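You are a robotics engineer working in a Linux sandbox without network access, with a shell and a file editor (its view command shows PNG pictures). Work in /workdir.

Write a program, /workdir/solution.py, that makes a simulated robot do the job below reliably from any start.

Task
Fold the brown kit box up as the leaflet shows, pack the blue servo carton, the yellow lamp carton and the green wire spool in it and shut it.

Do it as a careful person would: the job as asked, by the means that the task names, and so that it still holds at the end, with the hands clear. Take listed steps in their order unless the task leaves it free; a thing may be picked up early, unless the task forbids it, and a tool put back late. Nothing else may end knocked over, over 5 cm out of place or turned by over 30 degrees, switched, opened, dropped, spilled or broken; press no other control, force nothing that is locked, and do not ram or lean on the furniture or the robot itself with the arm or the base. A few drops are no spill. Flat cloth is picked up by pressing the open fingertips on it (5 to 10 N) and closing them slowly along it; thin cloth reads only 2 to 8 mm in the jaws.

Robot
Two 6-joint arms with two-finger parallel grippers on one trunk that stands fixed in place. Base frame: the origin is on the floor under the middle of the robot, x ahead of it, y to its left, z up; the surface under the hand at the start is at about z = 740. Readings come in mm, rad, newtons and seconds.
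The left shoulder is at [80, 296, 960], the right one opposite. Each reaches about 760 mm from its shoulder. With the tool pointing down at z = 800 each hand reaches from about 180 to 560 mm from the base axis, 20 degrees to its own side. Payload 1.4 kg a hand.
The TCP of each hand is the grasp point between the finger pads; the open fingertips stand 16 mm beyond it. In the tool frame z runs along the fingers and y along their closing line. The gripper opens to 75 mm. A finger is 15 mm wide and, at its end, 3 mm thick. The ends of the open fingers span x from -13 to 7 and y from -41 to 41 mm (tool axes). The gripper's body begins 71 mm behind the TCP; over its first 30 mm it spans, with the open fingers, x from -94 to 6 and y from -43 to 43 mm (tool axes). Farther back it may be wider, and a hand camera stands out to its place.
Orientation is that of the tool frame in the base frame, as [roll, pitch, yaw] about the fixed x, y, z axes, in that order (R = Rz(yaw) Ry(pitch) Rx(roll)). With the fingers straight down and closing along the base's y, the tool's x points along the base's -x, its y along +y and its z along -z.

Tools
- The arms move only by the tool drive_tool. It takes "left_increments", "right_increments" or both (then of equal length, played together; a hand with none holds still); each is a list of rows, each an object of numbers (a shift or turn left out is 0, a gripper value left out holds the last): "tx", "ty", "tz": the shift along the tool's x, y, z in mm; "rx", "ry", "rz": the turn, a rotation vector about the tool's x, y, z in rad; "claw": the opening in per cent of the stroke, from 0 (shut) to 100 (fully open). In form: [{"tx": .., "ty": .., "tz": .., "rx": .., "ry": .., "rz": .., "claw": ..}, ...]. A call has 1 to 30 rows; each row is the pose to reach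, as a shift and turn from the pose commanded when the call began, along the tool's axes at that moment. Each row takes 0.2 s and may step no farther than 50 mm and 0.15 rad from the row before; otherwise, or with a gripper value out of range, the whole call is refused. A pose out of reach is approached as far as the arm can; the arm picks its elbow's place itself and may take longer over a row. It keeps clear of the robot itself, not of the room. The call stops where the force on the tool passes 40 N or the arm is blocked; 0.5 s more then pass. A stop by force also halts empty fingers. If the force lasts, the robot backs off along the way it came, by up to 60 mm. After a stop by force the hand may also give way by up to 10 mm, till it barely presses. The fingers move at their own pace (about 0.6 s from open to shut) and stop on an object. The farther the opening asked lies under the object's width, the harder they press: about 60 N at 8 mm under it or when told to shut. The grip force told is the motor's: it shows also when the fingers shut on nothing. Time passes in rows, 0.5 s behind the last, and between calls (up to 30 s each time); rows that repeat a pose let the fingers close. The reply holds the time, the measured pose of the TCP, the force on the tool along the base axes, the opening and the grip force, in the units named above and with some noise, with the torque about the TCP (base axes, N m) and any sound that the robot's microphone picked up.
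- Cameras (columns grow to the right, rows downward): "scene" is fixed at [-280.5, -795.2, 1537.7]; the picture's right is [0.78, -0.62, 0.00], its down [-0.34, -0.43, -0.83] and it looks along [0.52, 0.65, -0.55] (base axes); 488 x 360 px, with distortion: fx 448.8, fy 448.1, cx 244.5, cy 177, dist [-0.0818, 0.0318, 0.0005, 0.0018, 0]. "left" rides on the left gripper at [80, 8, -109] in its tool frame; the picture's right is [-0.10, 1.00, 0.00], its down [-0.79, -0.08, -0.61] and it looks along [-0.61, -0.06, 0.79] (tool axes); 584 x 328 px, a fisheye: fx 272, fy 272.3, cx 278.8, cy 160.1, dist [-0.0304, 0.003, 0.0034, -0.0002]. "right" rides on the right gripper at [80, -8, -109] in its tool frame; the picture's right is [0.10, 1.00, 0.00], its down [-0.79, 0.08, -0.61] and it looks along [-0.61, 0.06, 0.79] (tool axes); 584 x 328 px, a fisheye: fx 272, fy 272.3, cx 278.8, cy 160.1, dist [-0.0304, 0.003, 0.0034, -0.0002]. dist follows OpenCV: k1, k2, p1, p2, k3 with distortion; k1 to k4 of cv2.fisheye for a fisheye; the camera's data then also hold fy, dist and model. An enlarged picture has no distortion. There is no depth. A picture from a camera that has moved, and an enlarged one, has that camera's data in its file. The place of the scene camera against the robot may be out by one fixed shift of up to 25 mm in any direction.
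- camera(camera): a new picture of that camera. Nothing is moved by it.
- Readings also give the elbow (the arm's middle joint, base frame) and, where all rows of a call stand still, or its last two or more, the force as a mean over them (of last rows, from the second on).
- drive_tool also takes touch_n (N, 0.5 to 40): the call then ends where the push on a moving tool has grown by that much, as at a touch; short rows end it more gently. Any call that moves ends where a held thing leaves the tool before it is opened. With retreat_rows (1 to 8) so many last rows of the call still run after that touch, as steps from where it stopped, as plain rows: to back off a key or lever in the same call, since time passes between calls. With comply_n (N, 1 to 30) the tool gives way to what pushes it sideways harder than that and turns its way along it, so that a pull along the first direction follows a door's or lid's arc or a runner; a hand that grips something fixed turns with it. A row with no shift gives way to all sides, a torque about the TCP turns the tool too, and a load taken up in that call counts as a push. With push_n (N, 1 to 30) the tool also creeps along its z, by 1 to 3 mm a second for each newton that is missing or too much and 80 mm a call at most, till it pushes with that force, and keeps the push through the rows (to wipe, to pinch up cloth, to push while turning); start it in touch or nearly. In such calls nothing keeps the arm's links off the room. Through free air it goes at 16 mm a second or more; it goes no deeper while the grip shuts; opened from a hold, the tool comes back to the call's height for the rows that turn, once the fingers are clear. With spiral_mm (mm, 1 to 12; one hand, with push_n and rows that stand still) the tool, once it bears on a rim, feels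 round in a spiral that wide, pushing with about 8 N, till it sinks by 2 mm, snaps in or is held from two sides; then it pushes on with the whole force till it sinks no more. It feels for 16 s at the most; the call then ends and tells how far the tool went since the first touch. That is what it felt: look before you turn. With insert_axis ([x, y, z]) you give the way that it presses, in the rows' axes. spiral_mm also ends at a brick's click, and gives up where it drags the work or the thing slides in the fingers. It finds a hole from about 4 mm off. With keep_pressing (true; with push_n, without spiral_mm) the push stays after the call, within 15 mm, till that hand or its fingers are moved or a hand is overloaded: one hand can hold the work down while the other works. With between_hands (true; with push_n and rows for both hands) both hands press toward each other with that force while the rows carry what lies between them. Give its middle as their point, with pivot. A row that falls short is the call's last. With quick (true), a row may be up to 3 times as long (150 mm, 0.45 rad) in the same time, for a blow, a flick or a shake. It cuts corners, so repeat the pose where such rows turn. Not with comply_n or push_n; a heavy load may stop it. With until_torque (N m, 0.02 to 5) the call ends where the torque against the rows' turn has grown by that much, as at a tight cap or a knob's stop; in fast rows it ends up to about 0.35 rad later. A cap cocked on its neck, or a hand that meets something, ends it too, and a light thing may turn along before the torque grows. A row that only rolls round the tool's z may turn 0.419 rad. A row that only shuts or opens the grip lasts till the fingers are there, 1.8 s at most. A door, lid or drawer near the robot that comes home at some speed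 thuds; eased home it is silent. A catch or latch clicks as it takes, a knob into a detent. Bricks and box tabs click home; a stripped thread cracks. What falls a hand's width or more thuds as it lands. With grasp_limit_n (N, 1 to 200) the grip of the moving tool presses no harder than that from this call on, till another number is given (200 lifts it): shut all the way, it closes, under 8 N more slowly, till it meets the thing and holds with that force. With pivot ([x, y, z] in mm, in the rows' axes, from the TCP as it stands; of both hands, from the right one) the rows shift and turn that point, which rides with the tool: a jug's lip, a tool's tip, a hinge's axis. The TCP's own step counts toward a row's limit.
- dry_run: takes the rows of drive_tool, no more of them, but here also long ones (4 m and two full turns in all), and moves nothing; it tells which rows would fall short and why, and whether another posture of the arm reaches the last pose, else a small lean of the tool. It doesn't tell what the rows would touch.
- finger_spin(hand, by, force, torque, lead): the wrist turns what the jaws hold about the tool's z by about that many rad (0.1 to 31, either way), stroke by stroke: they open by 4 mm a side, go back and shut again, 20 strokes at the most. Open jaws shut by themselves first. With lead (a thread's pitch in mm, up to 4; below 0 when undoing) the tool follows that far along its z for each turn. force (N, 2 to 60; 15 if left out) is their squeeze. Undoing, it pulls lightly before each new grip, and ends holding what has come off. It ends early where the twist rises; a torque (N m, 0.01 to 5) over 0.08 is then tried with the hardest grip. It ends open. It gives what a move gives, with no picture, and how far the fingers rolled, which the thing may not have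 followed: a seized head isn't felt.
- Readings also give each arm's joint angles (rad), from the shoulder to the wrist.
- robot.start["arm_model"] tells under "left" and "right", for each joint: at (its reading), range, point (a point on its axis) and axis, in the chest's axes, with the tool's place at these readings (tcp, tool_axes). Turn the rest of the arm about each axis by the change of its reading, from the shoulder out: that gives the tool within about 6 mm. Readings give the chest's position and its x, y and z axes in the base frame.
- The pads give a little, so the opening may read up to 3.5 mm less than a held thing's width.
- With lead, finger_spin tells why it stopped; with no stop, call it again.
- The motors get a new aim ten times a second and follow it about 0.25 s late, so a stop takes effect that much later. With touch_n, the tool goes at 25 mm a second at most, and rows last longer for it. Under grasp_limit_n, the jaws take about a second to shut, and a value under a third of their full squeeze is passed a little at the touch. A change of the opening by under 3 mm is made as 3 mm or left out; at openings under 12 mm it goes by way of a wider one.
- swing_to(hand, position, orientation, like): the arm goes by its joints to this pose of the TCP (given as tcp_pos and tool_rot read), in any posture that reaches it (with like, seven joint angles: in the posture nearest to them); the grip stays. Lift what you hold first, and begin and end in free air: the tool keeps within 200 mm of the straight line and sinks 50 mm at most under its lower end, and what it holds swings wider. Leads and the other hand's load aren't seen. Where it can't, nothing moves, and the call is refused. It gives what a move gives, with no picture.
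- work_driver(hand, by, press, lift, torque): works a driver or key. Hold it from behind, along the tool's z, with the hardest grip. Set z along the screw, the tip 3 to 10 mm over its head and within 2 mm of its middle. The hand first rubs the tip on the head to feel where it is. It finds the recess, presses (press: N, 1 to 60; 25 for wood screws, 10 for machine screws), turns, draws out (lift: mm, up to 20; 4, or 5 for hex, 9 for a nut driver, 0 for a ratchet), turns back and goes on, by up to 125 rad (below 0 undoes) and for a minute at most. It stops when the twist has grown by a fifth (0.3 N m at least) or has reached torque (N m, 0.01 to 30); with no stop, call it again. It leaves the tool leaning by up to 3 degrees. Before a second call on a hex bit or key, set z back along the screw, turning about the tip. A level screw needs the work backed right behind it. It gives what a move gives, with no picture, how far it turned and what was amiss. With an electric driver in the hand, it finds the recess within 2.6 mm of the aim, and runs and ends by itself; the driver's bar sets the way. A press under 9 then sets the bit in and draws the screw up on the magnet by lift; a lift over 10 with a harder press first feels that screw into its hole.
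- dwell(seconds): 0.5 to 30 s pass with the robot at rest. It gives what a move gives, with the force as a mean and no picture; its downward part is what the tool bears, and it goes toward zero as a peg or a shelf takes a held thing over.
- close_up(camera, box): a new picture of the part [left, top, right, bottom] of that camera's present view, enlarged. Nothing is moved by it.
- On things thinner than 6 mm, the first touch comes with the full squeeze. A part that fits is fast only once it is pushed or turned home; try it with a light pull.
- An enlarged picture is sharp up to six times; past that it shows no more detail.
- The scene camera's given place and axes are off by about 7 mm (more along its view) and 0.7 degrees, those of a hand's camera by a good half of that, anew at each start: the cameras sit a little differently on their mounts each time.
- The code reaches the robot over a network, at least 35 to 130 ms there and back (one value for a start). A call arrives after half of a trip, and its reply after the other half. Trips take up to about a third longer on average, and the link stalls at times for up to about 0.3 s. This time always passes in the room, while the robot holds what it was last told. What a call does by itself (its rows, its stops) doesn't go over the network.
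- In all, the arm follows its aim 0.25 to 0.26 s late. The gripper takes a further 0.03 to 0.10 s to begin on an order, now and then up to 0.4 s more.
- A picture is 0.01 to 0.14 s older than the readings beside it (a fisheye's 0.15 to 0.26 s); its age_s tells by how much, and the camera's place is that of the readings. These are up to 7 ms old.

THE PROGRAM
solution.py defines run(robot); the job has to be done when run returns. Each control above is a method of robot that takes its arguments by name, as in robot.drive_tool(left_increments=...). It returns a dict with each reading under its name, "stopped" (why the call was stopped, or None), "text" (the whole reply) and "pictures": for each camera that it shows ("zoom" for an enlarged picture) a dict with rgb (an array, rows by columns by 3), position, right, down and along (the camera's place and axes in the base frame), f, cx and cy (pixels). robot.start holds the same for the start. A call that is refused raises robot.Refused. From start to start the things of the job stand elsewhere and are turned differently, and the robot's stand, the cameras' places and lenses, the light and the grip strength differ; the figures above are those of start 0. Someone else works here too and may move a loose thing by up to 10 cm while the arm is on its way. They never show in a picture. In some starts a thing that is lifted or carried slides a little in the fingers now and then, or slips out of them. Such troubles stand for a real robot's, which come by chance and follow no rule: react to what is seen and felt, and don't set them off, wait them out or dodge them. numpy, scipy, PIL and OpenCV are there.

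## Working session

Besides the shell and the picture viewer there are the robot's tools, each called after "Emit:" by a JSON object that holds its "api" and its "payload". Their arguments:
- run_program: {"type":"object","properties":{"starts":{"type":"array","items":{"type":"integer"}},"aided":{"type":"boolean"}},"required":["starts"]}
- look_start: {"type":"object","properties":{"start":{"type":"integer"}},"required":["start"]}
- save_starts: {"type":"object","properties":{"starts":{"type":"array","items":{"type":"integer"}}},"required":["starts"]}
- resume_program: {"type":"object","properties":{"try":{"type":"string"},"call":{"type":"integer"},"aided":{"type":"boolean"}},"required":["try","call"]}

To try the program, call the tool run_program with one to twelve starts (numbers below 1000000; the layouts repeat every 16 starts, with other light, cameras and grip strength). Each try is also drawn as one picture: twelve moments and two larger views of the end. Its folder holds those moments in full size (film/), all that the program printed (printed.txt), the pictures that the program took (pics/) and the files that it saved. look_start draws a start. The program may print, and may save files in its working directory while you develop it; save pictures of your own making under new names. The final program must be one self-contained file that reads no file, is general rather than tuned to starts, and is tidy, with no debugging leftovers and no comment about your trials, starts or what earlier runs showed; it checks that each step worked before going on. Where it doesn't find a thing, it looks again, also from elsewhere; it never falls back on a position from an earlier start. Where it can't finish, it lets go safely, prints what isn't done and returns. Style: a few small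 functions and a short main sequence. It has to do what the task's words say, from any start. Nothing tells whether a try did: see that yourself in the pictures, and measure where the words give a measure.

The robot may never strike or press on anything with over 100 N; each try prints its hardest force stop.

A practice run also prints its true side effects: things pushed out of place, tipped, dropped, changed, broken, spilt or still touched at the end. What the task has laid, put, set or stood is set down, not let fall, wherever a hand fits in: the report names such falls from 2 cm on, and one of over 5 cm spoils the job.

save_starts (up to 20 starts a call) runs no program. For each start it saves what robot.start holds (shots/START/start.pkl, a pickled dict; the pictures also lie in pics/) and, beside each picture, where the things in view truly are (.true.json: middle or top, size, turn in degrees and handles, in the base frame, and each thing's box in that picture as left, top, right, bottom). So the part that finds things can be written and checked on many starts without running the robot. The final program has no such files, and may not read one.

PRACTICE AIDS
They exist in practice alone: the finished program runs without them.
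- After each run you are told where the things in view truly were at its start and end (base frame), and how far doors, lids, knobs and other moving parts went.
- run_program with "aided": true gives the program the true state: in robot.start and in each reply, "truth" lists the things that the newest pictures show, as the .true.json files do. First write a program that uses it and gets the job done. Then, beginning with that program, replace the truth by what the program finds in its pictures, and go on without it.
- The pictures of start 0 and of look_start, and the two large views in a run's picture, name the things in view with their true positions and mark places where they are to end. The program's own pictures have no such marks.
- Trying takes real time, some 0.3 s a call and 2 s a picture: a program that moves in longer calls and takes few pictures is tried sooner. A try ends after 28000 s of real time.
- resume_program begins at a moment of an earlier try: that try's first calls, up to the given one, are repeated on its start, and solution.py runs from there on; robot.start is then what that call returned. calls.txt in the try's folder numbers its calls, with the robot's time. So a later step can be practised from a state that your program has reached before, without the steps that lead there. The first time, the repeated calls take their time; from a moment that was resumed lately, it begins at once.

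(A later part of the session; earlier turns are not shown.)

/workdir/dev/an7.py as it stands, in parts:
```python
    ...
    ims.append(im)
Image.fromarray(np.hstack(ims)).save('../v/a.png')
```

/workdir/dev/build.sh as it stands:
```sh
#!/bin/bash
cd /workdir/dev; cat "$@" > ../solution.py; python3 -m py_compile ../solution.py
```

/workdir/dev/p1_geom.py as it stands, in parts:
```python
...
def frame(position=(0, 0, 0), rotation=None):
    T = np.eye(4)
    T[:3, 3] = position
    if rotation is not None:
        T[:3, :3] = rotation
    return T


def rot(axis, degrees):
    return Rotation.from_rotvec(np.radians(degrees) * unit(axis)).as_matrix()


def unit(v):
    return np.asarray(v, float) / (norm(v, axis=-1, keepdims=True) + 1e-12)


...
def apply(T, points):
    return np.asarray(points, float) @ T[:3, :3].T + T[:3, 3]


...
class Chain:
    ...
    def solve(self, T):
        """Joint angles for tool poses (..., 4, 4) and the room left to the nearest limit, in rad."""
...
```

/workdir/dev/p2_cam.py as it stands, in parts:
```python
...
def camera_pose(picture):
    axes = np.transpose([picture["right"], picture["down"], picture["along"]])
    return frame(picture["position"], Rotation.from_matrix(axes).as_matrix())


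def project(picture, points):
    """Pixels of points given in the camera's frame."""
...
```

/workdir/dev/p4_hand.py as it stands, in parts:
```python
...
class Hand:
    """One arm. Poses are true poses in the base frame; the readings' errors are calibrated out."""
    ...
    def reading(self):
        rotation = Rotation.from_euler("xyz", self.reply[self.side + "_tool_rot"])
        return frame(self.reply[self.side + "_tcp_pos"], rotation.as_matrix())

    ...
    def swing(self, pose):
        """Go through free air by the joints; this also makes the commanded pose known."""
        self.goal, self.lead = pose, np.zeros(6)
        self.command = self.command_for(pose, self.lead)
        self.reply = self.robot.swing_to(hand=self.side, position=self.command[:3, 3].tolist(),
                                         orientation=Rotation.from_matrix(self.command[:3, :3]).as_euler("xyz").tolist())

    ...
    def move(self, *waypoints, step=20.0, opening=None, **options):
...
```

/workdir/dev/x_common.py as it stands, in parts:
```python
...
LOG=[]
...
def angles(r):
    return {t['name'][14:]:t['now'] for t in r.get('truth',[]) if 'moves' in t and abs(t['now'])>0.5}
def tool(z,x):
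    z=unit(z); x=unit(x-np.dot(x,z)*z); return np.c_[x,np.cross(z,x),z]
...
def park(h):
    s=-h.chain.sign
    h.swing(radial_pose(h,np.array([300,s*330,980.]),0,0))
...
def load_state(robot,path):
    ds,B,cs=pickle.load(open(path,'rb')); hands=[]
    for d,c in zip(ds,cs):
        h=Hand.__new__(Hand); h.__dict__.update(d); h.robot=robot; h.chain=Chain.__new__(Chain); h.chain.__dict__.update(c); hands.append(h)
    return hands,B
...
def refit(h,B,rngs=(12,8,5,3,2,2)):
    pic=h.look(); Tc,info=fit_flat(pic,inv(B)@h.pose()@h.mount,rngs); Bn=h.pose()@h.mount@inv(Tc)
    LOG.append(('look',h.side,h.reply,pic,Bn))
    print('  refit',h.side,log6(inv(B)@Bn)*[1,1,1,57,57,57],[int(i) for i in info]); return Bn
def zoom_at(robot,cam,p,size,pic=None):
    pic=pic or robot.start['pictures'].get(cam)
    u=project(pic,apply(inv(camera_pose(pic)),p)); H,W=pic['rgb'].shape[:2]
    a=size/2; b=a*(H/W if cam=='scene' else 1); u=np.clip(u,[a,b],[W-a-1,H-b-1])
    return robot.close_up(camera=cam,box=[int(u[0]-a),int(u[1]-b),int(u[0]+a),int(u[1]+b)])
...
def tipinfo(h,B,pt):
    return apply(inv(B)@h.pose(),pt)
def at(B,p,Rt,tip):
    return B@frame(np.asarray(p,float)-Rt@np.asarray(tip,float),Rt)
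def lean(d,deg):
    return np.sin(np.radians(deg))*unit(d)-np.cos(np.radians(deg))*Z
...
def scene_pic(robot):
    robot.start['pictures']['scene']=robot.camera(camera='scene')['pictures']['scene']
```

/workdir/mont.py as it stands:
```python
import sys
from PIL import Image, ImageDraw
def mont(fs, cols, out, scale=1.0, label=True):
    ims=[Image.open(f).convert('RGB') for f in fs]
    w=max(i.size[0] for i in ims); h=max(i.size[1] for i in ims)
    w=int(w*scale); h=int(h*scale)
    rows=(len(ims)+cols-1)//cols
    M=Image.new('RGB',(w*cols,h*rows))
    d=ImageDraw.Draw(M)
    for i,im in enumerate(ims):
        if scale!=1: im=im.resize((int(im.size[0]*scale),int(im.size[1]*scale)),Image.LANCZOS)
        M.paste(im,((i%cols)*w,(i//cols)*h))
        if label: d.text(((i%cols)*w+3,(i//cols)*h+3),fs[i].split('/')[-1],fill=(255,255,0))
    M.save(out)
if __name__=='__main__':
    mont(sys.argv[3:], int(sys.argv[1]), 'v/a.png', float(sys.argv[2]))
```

View /workdir/runs/010_start2/film.png

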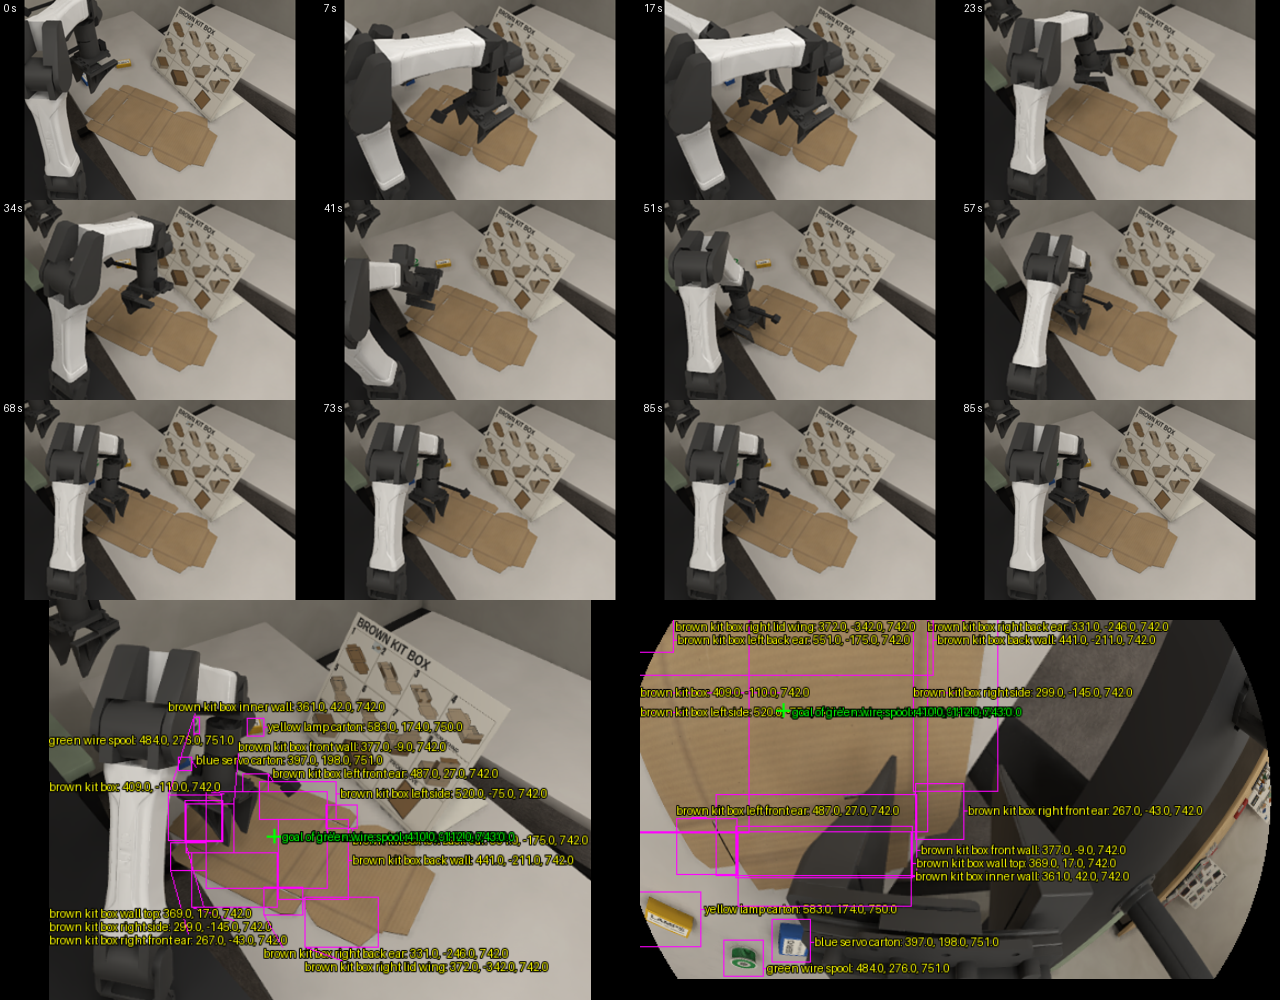

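```bash
cd /workdir; python3 mont.py 4 0.55 runs/003_start1/pics/0{04,05,06,07,08,09,10,11,12,13,14,15}_zoom.png; ls v
```

```text
003.png
016.png
017.png
021.png
026.png
030.png
a.png
all_left.png
all_right.png
all_scene.png
```

View /workdir/v/a.png

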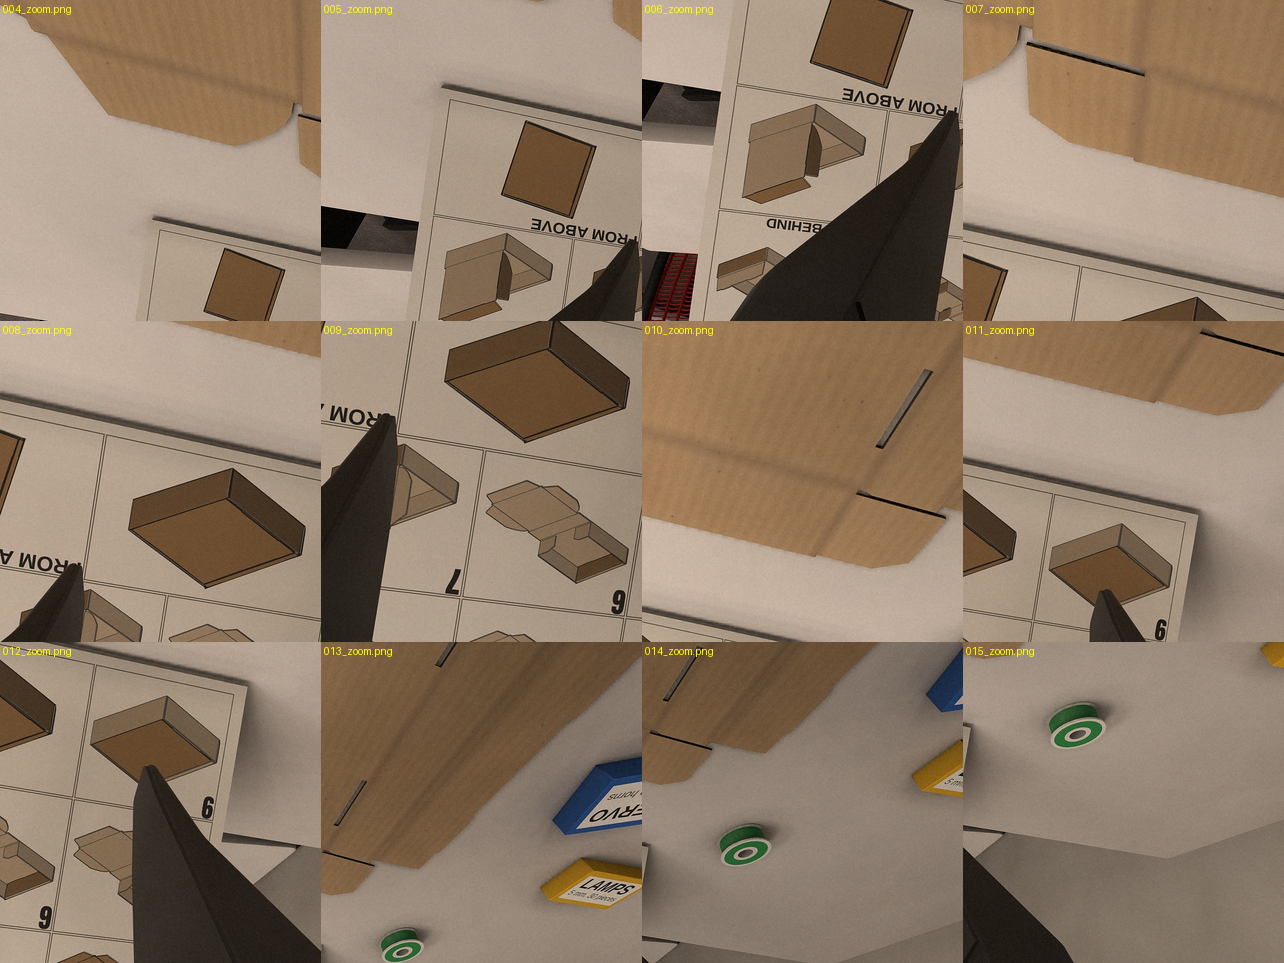

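View /workdir/v/all_scene.png

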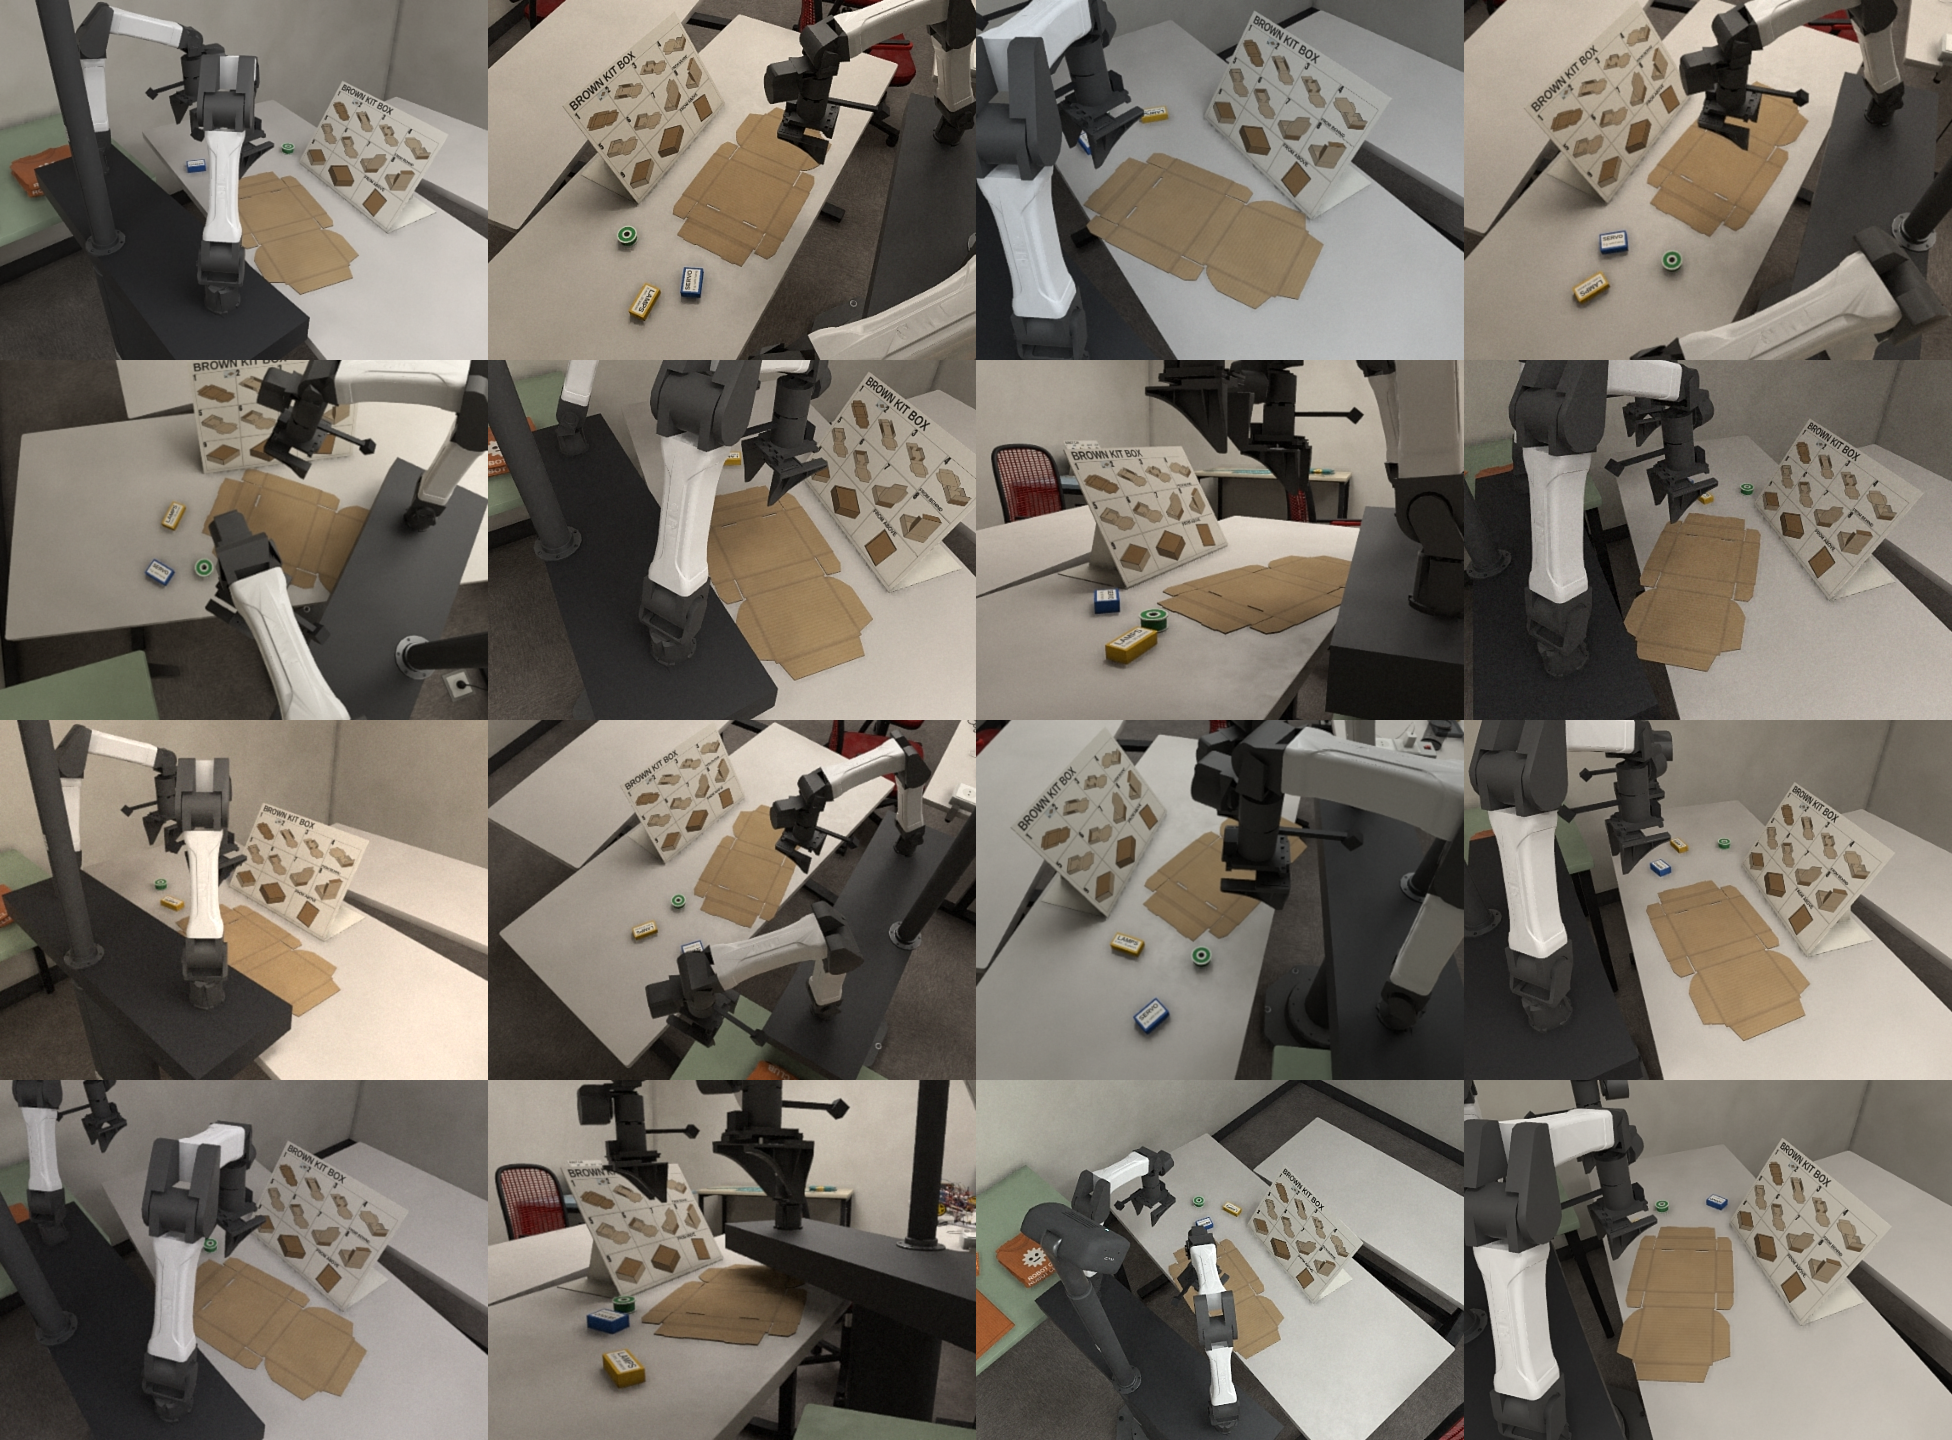

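```bash
cd /workdir/dev; cat > x2.py <<'EOF'
def main(robot):
    (L,R),B=load_state(robot,'/workdir/runs/010_start2/state.pkl'); scene_pic(robot)
    park(R)
    Rl=tool(lean([0,1,0],35),-Y)
    T=at(B,[50,-50,40],Rl,[6,0,16]); L.swing(T); L.move(T,opening=0); BL=refit(L,B)
    L.move(at(BL,[50,-50,5],Rl,[6,0,16])); L.move(at(BL,[50,-50,-30],Rl,[6,0,16])); print(L.reply['left_force'])
    for beta,push in ((12,10),(12,20),(30,15)):
        Rt=rot(Y,beta)@tool(-Z,Y); sg=np.sign(Rt[:,1]@X); tip=[0,sg*37.5,16]
        T=at(B,[145,60,30],Rt,tip); R.move(frame([0,0,60])@T,T); BR=refit(R,B)
        def show(tag): print(tag,tipinfo(R,BR,tip),R.reply['right_force'],R.reply['stopped'],angles(R.reply))
        R.move(at(BR,[143,60,-3],Rt,tip),step=6); show('down')
        R.move(at(BR,[139.5-push,60,-3],Rt,tip),step=3); show('push')
        zoom_at(robot,'scene',apply(B,[130,60,10]),80)
        r=48-push
        for th in ((3,6,9,12),(15,18,21,24),(28,32,36,40),(45,50,55,60)):
            R.move(*[at(BR,[91.5+r*np.cos(np.radians(t)),60,r*np.sin(np.radians(t))*48/r],Rt,tip) for t in th]); show(th)
            if th[0]<20: zoom_at(robot,'scene',apply(B,[130,60,10]),80)
        R.move(at(BR,[160,60,50],Rt,tip)); show('away')
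        print(angles(robot.dwell(seconds=5)))
        if angles(R.reply): break
EOF
./build.sh p1_geom.py p2_cam.py p3_tmp.py p4_hand.py x_common.py x2.py
```

```text
(no output)
```

Emit:
{"api": "resume_program", "payload": {"try": "010_start2", "call": 43, "aided": true}}

```text
start 2: the program ran to its end; ended at 117 s after 50 calls; force stops 4, the hardest at 42 N; side effects: none; picture: runs/012_start2/film.png
truly, at the start (base frame, mm): brown kit box middle [414.0, -106.0, 741.0], turned -162.0 degrees; blue servo carton middle [397.0, 198.0, 751.0], turned -97.0 degrees; brown kit box inside top [414.0, -108.0, 743.0], turned -162.0 degrees; yellow lamp carton middle [583.0, 174.0, 750.0], turned 151.0 degrees; green wire spool middle [484.0, 276.0, 751.0], turned 77.0 degrees; brown kit box right front ear middle [271.0, -38.0, 741.0], turned to -0.0 degrees (shut 90.0, open 0.0); brown kit box right side middle [303.0, -141.0, 741.0], turned to 0.0 degrees (shut 90.0, open 0.0); brown kit box front wall middle [382.0, -5.0, 741.0], turned to -0.0 degrees (shut 90.0, open 0.0); brown kit box wall top middle [374.0, 21.0, 741.0], turned to -0.0 degrees (shut 90.0, open 0.0); brown kit box inner wall middle [366.0, 47.0, 741.0], turned to 0.0 degrees (shut 90.0, open 0.0); brown kit box right back ear middle [335.0, -241.0, 741.0], turned to 0.0 degrees (shut 90.0, open 0.0); brown kit box back wall middle [446.0, -207.0, 741.0], turned to -0.0 degrees (shut 90.0, open 0.0); brown kit box left front ear middle [492.0, 31.0, 741.0], turned to -0.0 degrees (shut 90.0, open 0.0); brown kit box left side middle [524.0, -71.0, 741.0], turned to 0.0 degrees (shut 90.0, open 0.0); brown kit box right lid wing middle [376.0, -338.0, 741.0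], turned to 0.0 degrees (shut 90.0, open 0.0); brown kit box left back ear middle [556.0, -172.0, 741.0], turned to 0.0 degrees (shut 90.0, open 0.0)
truly, at the end (base frame, mm): brown kit box middle [440.0, -106.0, 741.0], turned -167.0 degrees; blue servo carton middle [397.0, 198.0, 751.0], turned -97.0 degrees; brown kit box inside top [441.0, -107.0, 743.0], turned -167.0 degrees; yellow lamp carton middle [583.0, 174.0, 750.0], turned 151.0 degrees; brown kit box front wall middle [417.0, -3.0, 742.0], turned to 0.0 degrees (shut 90.0, open 0.0); brown kit box right side middle [328.0, -131.0, 742.0], turned to 0.3 degrees (shut 90.0, open 0.0); brown kit box right front ear middle [304.0, -26.0, 742.0], turned to 0.0 degrees (shut 90.0, open 0.0); brown kit box right back ear middle [351.0, -234.0, 742.0], turned to 0.2 degrees (shut 90.0, open 0.0); brown kit box wall top middle [411.0, 24.0, 742.0], turned to -0.0 degrees (shut 90.0, open 0.0); brown kit box inner wall middle [405.0, 50.0, 742.0], turned to -0.0 degrees (shut 90.0, open 0.0); brown kit box back wall middle [464.0, -209.0, 741.0], turned to -0.0 degrees (shut 90.0, open 0.0); brown kit box left side middle [553.0, -80.0, 742.0], turned to 0.1 degrees (shut 90.0, open 0.0); brown kit box right lid wing middle [383.0, -333.0, 742.0], turned to 0.1 degrees (shut 90.0, open 0.0); brown kit box left front ear middle [530.0, 24.0, 742.0], turned to 0.1 degrees (shut 90.0, open 0.0); brown kit box lid middle [486.0, -307.0, 741.0], turned to 0.0 degrees (shut 90.0, open 0.0); brown kit box left back ear middle [576.0, -183.0, 742.0], turned to 0.3 degrees (shut 90.0, open 0.0)
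truly, parts that move: brown kit box right front ear turns from 90 (shut) to 0 (open) degrees: -0 at the start, -0 to -0 on the way, 0 at the end; brown kit box right side turns from 90 (shut) to 0 (open) degrees: 0 at the start, 0 to 0.3 on the way, 0.3 at the end; brown kit box front wall turns from 90 (shut) to 0 (open) degrees: -0 at the start, -0 to 0.1 on the way, 0 at the end; brown kit box wall top turns from 90 (shut) to 0 (open) degrees: -0 at the start, -0 to -0 on the way, -0 at the end; brown kit box inner wall turns from 90 (shut) to 0 (open) degrees: 0 at the start, 0 to 0 on the way, -0 at the end; brown kit box right back ear turns from 90 (shut) to 0 (open) degrees: 0 at the start, 0 to 0.2 on the way, 0.2 at the end; brown kit box back wall turns from 90 (shut) to 0 (open) degrees: -0 at the start, -0 to -0 on the way, -0 at the end; brown kit box left front ear turns from 90 (shut) to 0 (open) degrees: -0 at the start, -0 to 0.1 on the way, 0.1 at the end
  refit left [-0.61 -0.08  0.35  0.12  0.07 -0.01] [336, 316]
[-4.2, 4.4, 11.2]
  refit right [-1.24 15.37 -5.67  0.09 -0.63 -0.48] [198, 187]
down [115.77  34.39  53.29] [-0.5, -0.2, 0.2] stopped in row 4 (right hand): the force on the tool passed its limit at 42 N (the readings are from after the stop) (hand on the other arm); the commanded pose is now the measured one {}
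push [71.23 22.79 46.36] [-1.0, -0.5, 3.2] stopped in row 20 (right hand): the force on the tool passed its limit at 40 N (the readings are from after the stop) (hand on the other arm); the commanded pose is now the measured one {}
(3, 6, 9, 12) [68.68 30.86 41.4 ] [-7.1, -3.0, 21.6] None {}
(15, 18, 21, 24) [71.55 31.81 43.38] [-4.4, -0.7, 16.5] None {}
(28, 32, 36, 40) [78.11 34.22 47.43] [-4.2, 1.7, 11.8] None {}
(45, 50, 55, 60) [85.41 42.24 51.97] [-3.4, 0.5, 10.4] None {}
away [169.65  64.26  47.4 ] [1.2, 0.0, -0.6] None {}
{}
  refit right [-6.31  0.06  1.76  0.34  0.27 -1.55] [16, 6]
down [156.08  68.08   0.15] [-2.1, -1.3, 12.9] None {}
push [154.78  69.89  -0.07] [-6.1, 1.6, 12.9] None {}
(3, 6, 9, 12) [131.47  65.99   5.93] [-0.1, 1.3, 0.0] None {}
(15, 18, 21, 24) [128.02  65.53  13.9 ] [-0.7, 0.6, 0.1] None {}
(28, 32, 36, 40) [122.59  65.15  25.66] [-1.1, -0.5, -0.9] None {}
(45, 50, 55, 60) [120.67  66.27  35.27] [-0.2, -0.2, -1.5] None {}
away [170.04  65.67  46.8 ] [0.8, 0.7, 1.1] None {}
{}
  refit right [-24.98   8.86   3.15  -0.06   0.22  -4.89] [208, 179]
down [159.95  68.69   1.37] [-0.9, 1.1, 1.8] stopped in row 7 (right hand): the force on the tool passed its limit at 40 N (the readings are from after the stop); the commanded pose is now the measured one {}
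push [162.72  70.86   1.38] [-1.4, 0.3, 2.4] stopped in row 12 (right hand): the force on the tool passed its limit at 42 N (the readings are from after the stop); the commanded pose is now the measured one {}
(3, 6, 9, 12) [160.8   72.06   0.92] [-10.0, -0.2, 15.3] None {}
(15, 18, 21, 24) [121.93  60.55  16.34] [-1.3, -0.1, -0.6] None {}
(28, 32, 36, 40) [125.3   64.1   23.73] [-0.7, 0.0, -1.4] None {}
(45, 50, 55, 60) [108.93  61.97  38.49] [-0.2, 0.8, -0.4] None {}
away [156.11  60.05  48.5 ] [1.1, 0.7, -0.7] None {}
{}
```

```bash
cd /workdir; ls runs/012_start2/film runs/012_start2/pics | tr '\n' ' '; python3 mont.py 3 1.2 runs/012_start2/film/0[2-7]*.png
```

```text
runs/012_start2/film: 00_42s.png 01_43s.png 02_48s.png 03_62s.png 04_68s.png 05_76s.png 06_83s.png 07_89s.png 08_96s.png 09_110s.png 10_117s.png 11_117s.png  runs/012_start2/pics: 053_scene.json 053_scene.png 059_left.json 059_left.png 065_right.json 065_right.png 069_zoom.json 069_zoom.png 071_zoom.json 071_zoom.png 073_zoom.json 073_zoom.png 082_right.json 082_right.png 086_zoom.json 086_zoom.png 088_zoom.json 088_zoom.png 090_zoom.json 090_zoom.png 099_right.json 099_right.png 103_zoom.json 103_zoom.png 105_zoom.json 105_zoom.png 107_zoom.json 107_zoom.png 
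```

View /workdir/v/a.png

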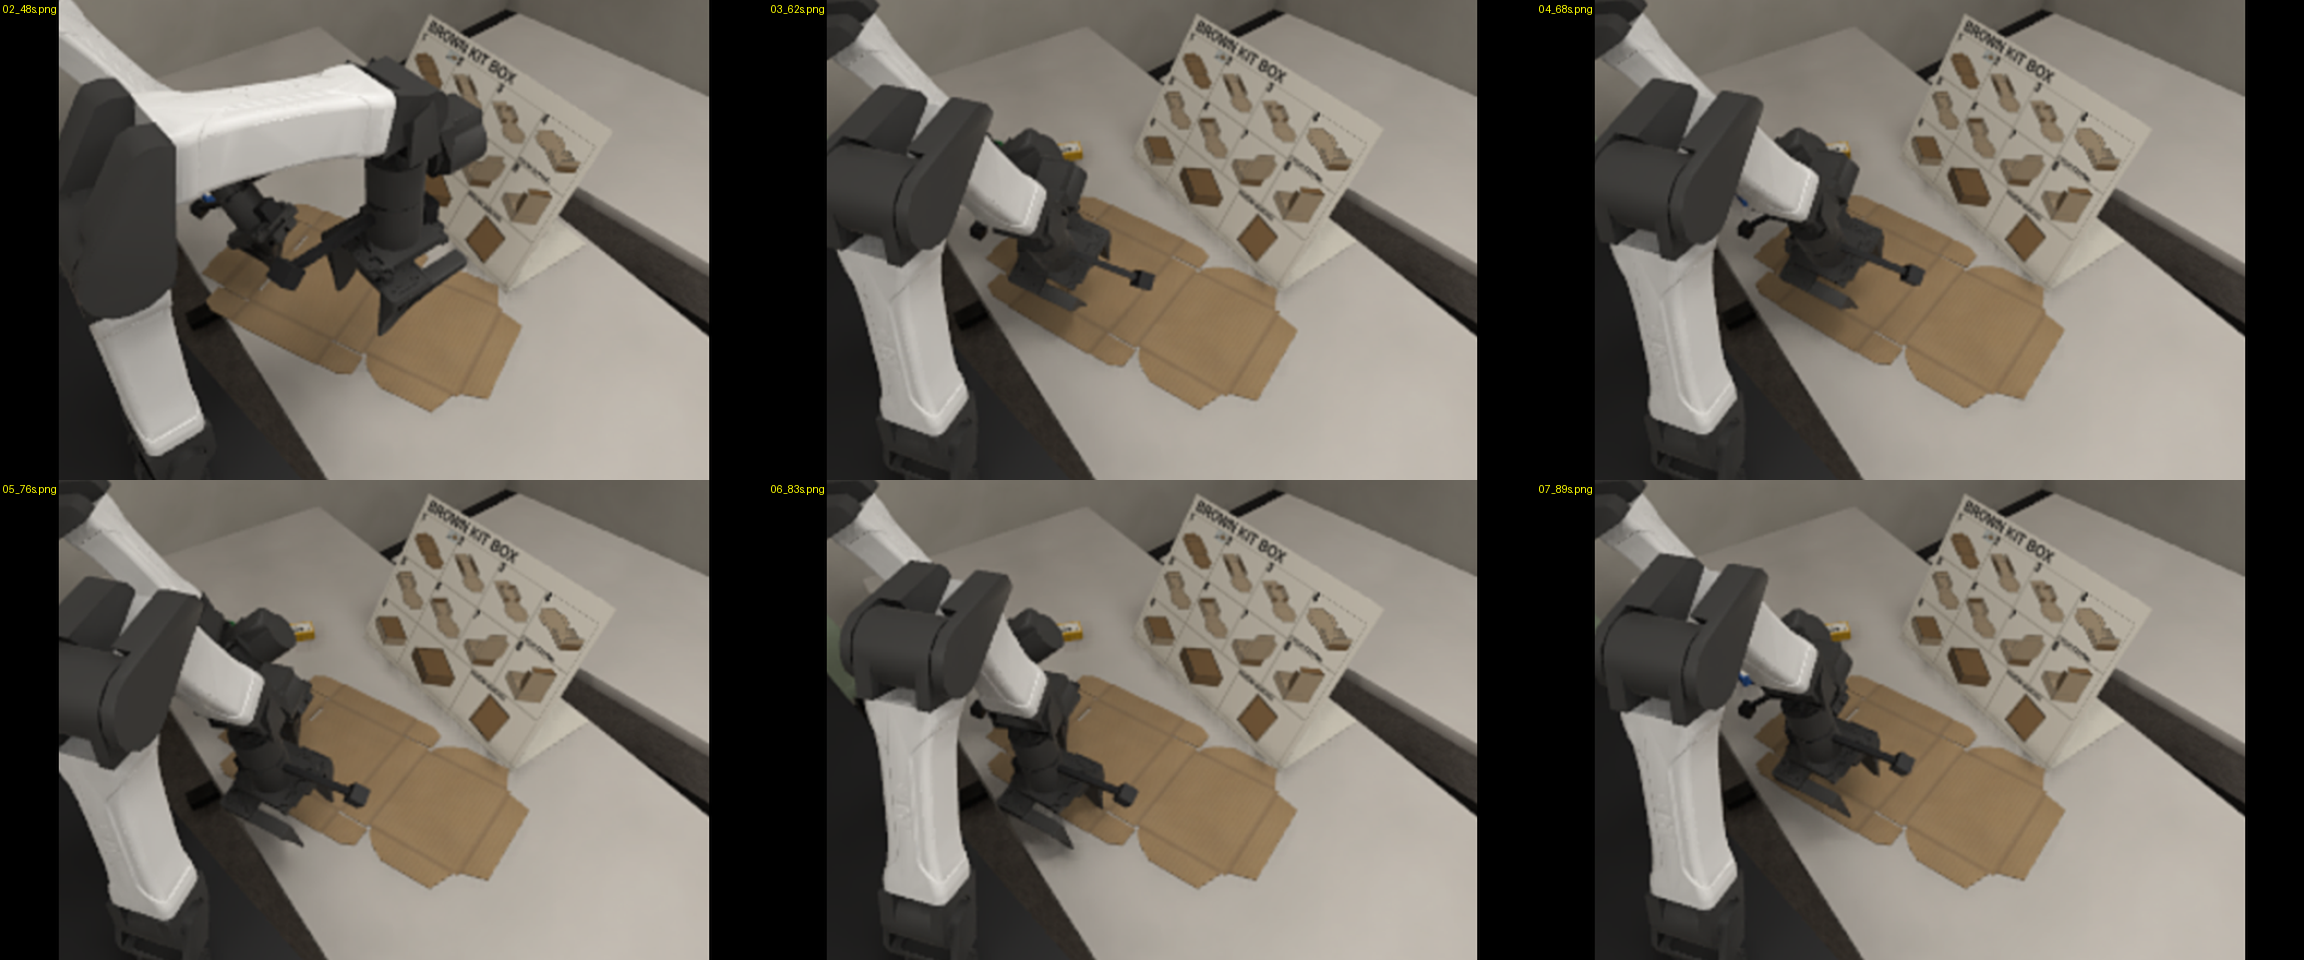

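```bash
cd /workdir/dev; cat > x3.py <<'EOF'
def main(robot):
    L,R=hands=[Hand(robot,s) for s in ('left','right')]
    pic=robot.start['pictures']['scene']; C=camera_pose(pic); print(C)
    p=np.array([330,150,900.]); d=unit((p-C[:3,3])*[1,1,0])
    for x,op in ((np.cross(d,Z),75),(np.cross(d,Z),0),(d,75),(d,0),(-d,75),(-np.cross(d,Z),75)):
        T=frame(p,tool(-Z,x))
        print(L.chain.solve(T))
        if L.chain.solve(T)[1]<0.03: continue
        L.swing(T); L.move(T,opening=op); L.reply=robot.dwell(seconds=.5)
        r=zoom_at(robot,'scene',apply(T,[-30,0,-110]),230)
        LOG.append((L.reading(),op,r['pictures']['zoom'],L.chain.__dict__))
EOF
./build.sh p1_geom.py p2_cam.py p3_tmp.py p4_hand.py x_common.py x3.py
```

```text
(no output)
```

Emit:
{"api": "run_program", "payload": {"starts": [13]}}

```text
start 13: the program ran to its end; ended at 17 s after 20 calls; force stops 0; side effects: none; picture: runs/013_start13/film.png
truly, at the start (base frame, mm): brown kit box middle [274.0, -165.0, 741.0], turned 140.0 degrees; blue servo carton middle [517.0, -147.0, 751.0], turned -57.0 degrees; brown kit box inside top [273.0, -166.0, 743.0], turned 140.0 degrees; yellow lamp carton middle [533.0, 35.0, 750.0], turned 95.0 degrees; green wire spool middle [473.0, -219.0, 751.0], turned -54.0 degrees; brown kit box left side middle [363.0, -239.0, 741.0], turned to 0.0 degrees (shut 90.0, open 0.0); box leaflet middle [350.0, -481.0, 873.0], turned -144.0 degrees; brown kit box left back ear middle [295.0, -320.0, 741.0], turned to 0.0 degrees (shut 90.0, open 0.0); brown kit box right front ear middle [254.0, -8.0, 741.0], turned to -0.0 degrees (shut 90.0, open 0.0); brown kit box left front ear middle [432.0, -157.0, 741.0], turned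 to -0.0 degrees (shut 90.0, open 0.0); brown kit box wall top middle [359.0, -63.0, 741.0], turned to -0.0 degrees (shut 90.0, open 0.0); brown kit box front wall middle [342.0, -84.0, 741.0], turned to -0.0 degrees (shut 90.0, open 0.0); brown kit box inner wall middle [377.0, -42.0, 741.0], turned to 0.0 degrees (shut 90.0, open 0.0); brown kit box right side middle [185.0, -91.0, 741.0], turned to 0.0 degrees (shut 90.0, open 0.0); brown kit box back wall middle [206.0, -246.0, 741.0], turned to -0.0 degrees (shut 90.0, open 0.0); brown kit box left lid wing middle [220.0, -393.0, 741.0], turned to 0.0 degrees (shut 90.0, open 0.0)
truly, at the end (base frame, mm): brown kit box middle [274.0, -165.0, 741.0], turned 140.0 degrees; blue servo carton middle [517.0, -147.0, 751.0], turned -57.0 degrees; brown kit box inside top [273.0, -166.0, 743.0], turned 140.0 degrees; yellow lamp carton middle [533.0, 35.0, 750.0], turned 95.0 degrees; green wire spool middle [473.0, -219.0, 751.0], turned -54.0 degrees; brown kit box left side middle [363.0, -239.0, 741.0], turned to 0.0 degrees (shut 90.0, open 0.0); box leaflet middle [350.0, -481.0, 873.0], turned -144.0 degrees; brown kit box left back ear middle [295.0, -320.0, 741.0], turned to 0.0 degrees (shut 90.0, open 0.0); brown kit box right front ear middle [254.0, -8.0, 741.0], turned to -0.0 degrees (shut 90.0, open 0.0); brown kit box inner wall middle [377.0, -42.0, 741.0], turned to 0.0 degrees (shut 90.0, open 0.0); brown kit box left front ear middle [432.0, -157.0, 741.0], turned to -0.0 degrees (shut 90.0, open 0.0); brown kit box wall top middle [359.0, -63.0, 741.0], turned to -0.0 degrees (shut 90.0, open 0.0); brown kit box back wall middle [206.0, -246.0, 741.0], turned to -0.0 degrees (shut 90.0, open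 0.0); brown kit box left lid wing middle [220.0, -393.0, 741.0], turned to 0.0 degrees (shut 90.0, open 0.0); brown kit box front wall middle [342.0, -84.0, 741.0], turned to -0.0 degrees (shut 90.0, open 0.0); brown kit box lid middle [142.0, -323.0, 741.0], turned to 0.0 degrees (shut 90.0, open 0.0)
truly, parts that move: brown kit box left side turns from 90 (shut) to 0 (open) degrees: 0 at the start, 0 to 0 on the way, 0 at the end; brown kit box left back ear turns from 90 (shut) to 0 (open) degrees: 0 at the start, 0 to 0 on the way, 0 at the end; brown kit box right front ear turns from 90 (shut) to 0 (open) degrees: -0 at the start, -0 to -0 on the way, -0 at the end; brown kit box left front ear turns from 90 (shut) to 0 (open) degrees: -0 at the start, -0 to -0 on the way, -0 at the end; brown kit box wall top turns from 90 (shut) to 0 (open) degrees: -0 at the start, -0 to -0 on the way, -0 at the end; brown kit box front wall turns from 90 (shut) to 0 (open) degrees: -0 at the start, -0 to -0 on the way, -0 at the end; brown kit box inner wall turns from 90 (shut) to 0 (open) degrees: 0 at the start, 0 to 0 on the way, 0 at the end; brown kit box right side turns from 90 (shut) to 0 (open) degrees: 0 at the start, 0 to 0 on the way, 0 at the end
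[[  -0.89    0.1    -0.44  648.9 ]
 [   0.45    0.21   -0.87  588.5 ]
 [  -0.     -0.97   -0.23 1034.7 ]
 [   0.      0.      0.      1.  ]]
(array([ 0.52,  0.35,  1.74,  1.06,  1.57, -0.11]), np.float64(0.47923650739074475))
(array([ 0.52,  0.35,  1.74,  1.06,  1.57, -0.11]), np.float64(0.47923650739074475))
(array([0.37, 0.22, 1.91, 1.02, 1.57, 1.31]), np.float64(0.5182017902123153))
(array([0.37, 0.22, 1.91, 1.02, 1.57, 1.31]), np.float64(0.5182017902123153))
(array([ 0.65,  0.18,  1.95,  1.01,  1.57, -1.55]), np.float64(0.5105068886802455))
(array([0.49, 0.03, 2.12, 0.99, 1.57, 3.  ]), np.float64(-0.9407756676577872))
```

```bash
cd /workdir/dev; cat p1_geom.py p2_cam.py p3_tmp.py > lib.py; cat > an9.py <<'EOF'
from lib import *
import pickle
LOG=pickle.load(open('../runs/013_start13/log.pkl','rb'))
out=[]
for k,(T,op,pic,cd) in enumerate(LOG):
    im=cv2.resize(np.clip(255*(pic['rgb']/255.)**.55,0,255).astype('u1'),None,fx=1.6,fy=1.6,interpolation=cv2.INTER_CUBIC)
    C=inv(camera_pose(pic))@T
    P=lambda p: tuple(np.round((project(pic,apply(C,p))+.5)*1.6).astype(int))
    side=k<2
    for a in range(-120,121,20):
        f=(lambda a,z:(a,0,z)) if side else (lambda a,z:(-44,a,z))
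        cv2.line(im,P(f(a,20)),P(f(a,-260)),(255,0,0) if a==0 else (0,200,0),1)
        cv2.putText(im,str(a),P(f(a,35)),0,.35,(255,0,0))
    for z in range(-260,21,20):
        cv2.line(im,P(f(-120,z)),P(f(120,z)),(255,0,0) if z==0 else (0,200,0),1)
        cv2.putText(im,str(z),P(f(-135,z)),0,.35,(255,0,0))
    out.append(im)
cv2.imwrite('../v/a.png',np.vstack([np.hstack(out[:2]),np.hstack(out[2:4])])[...,::-1])
EOF
python3 an9.py
```

```text
(no output)
```

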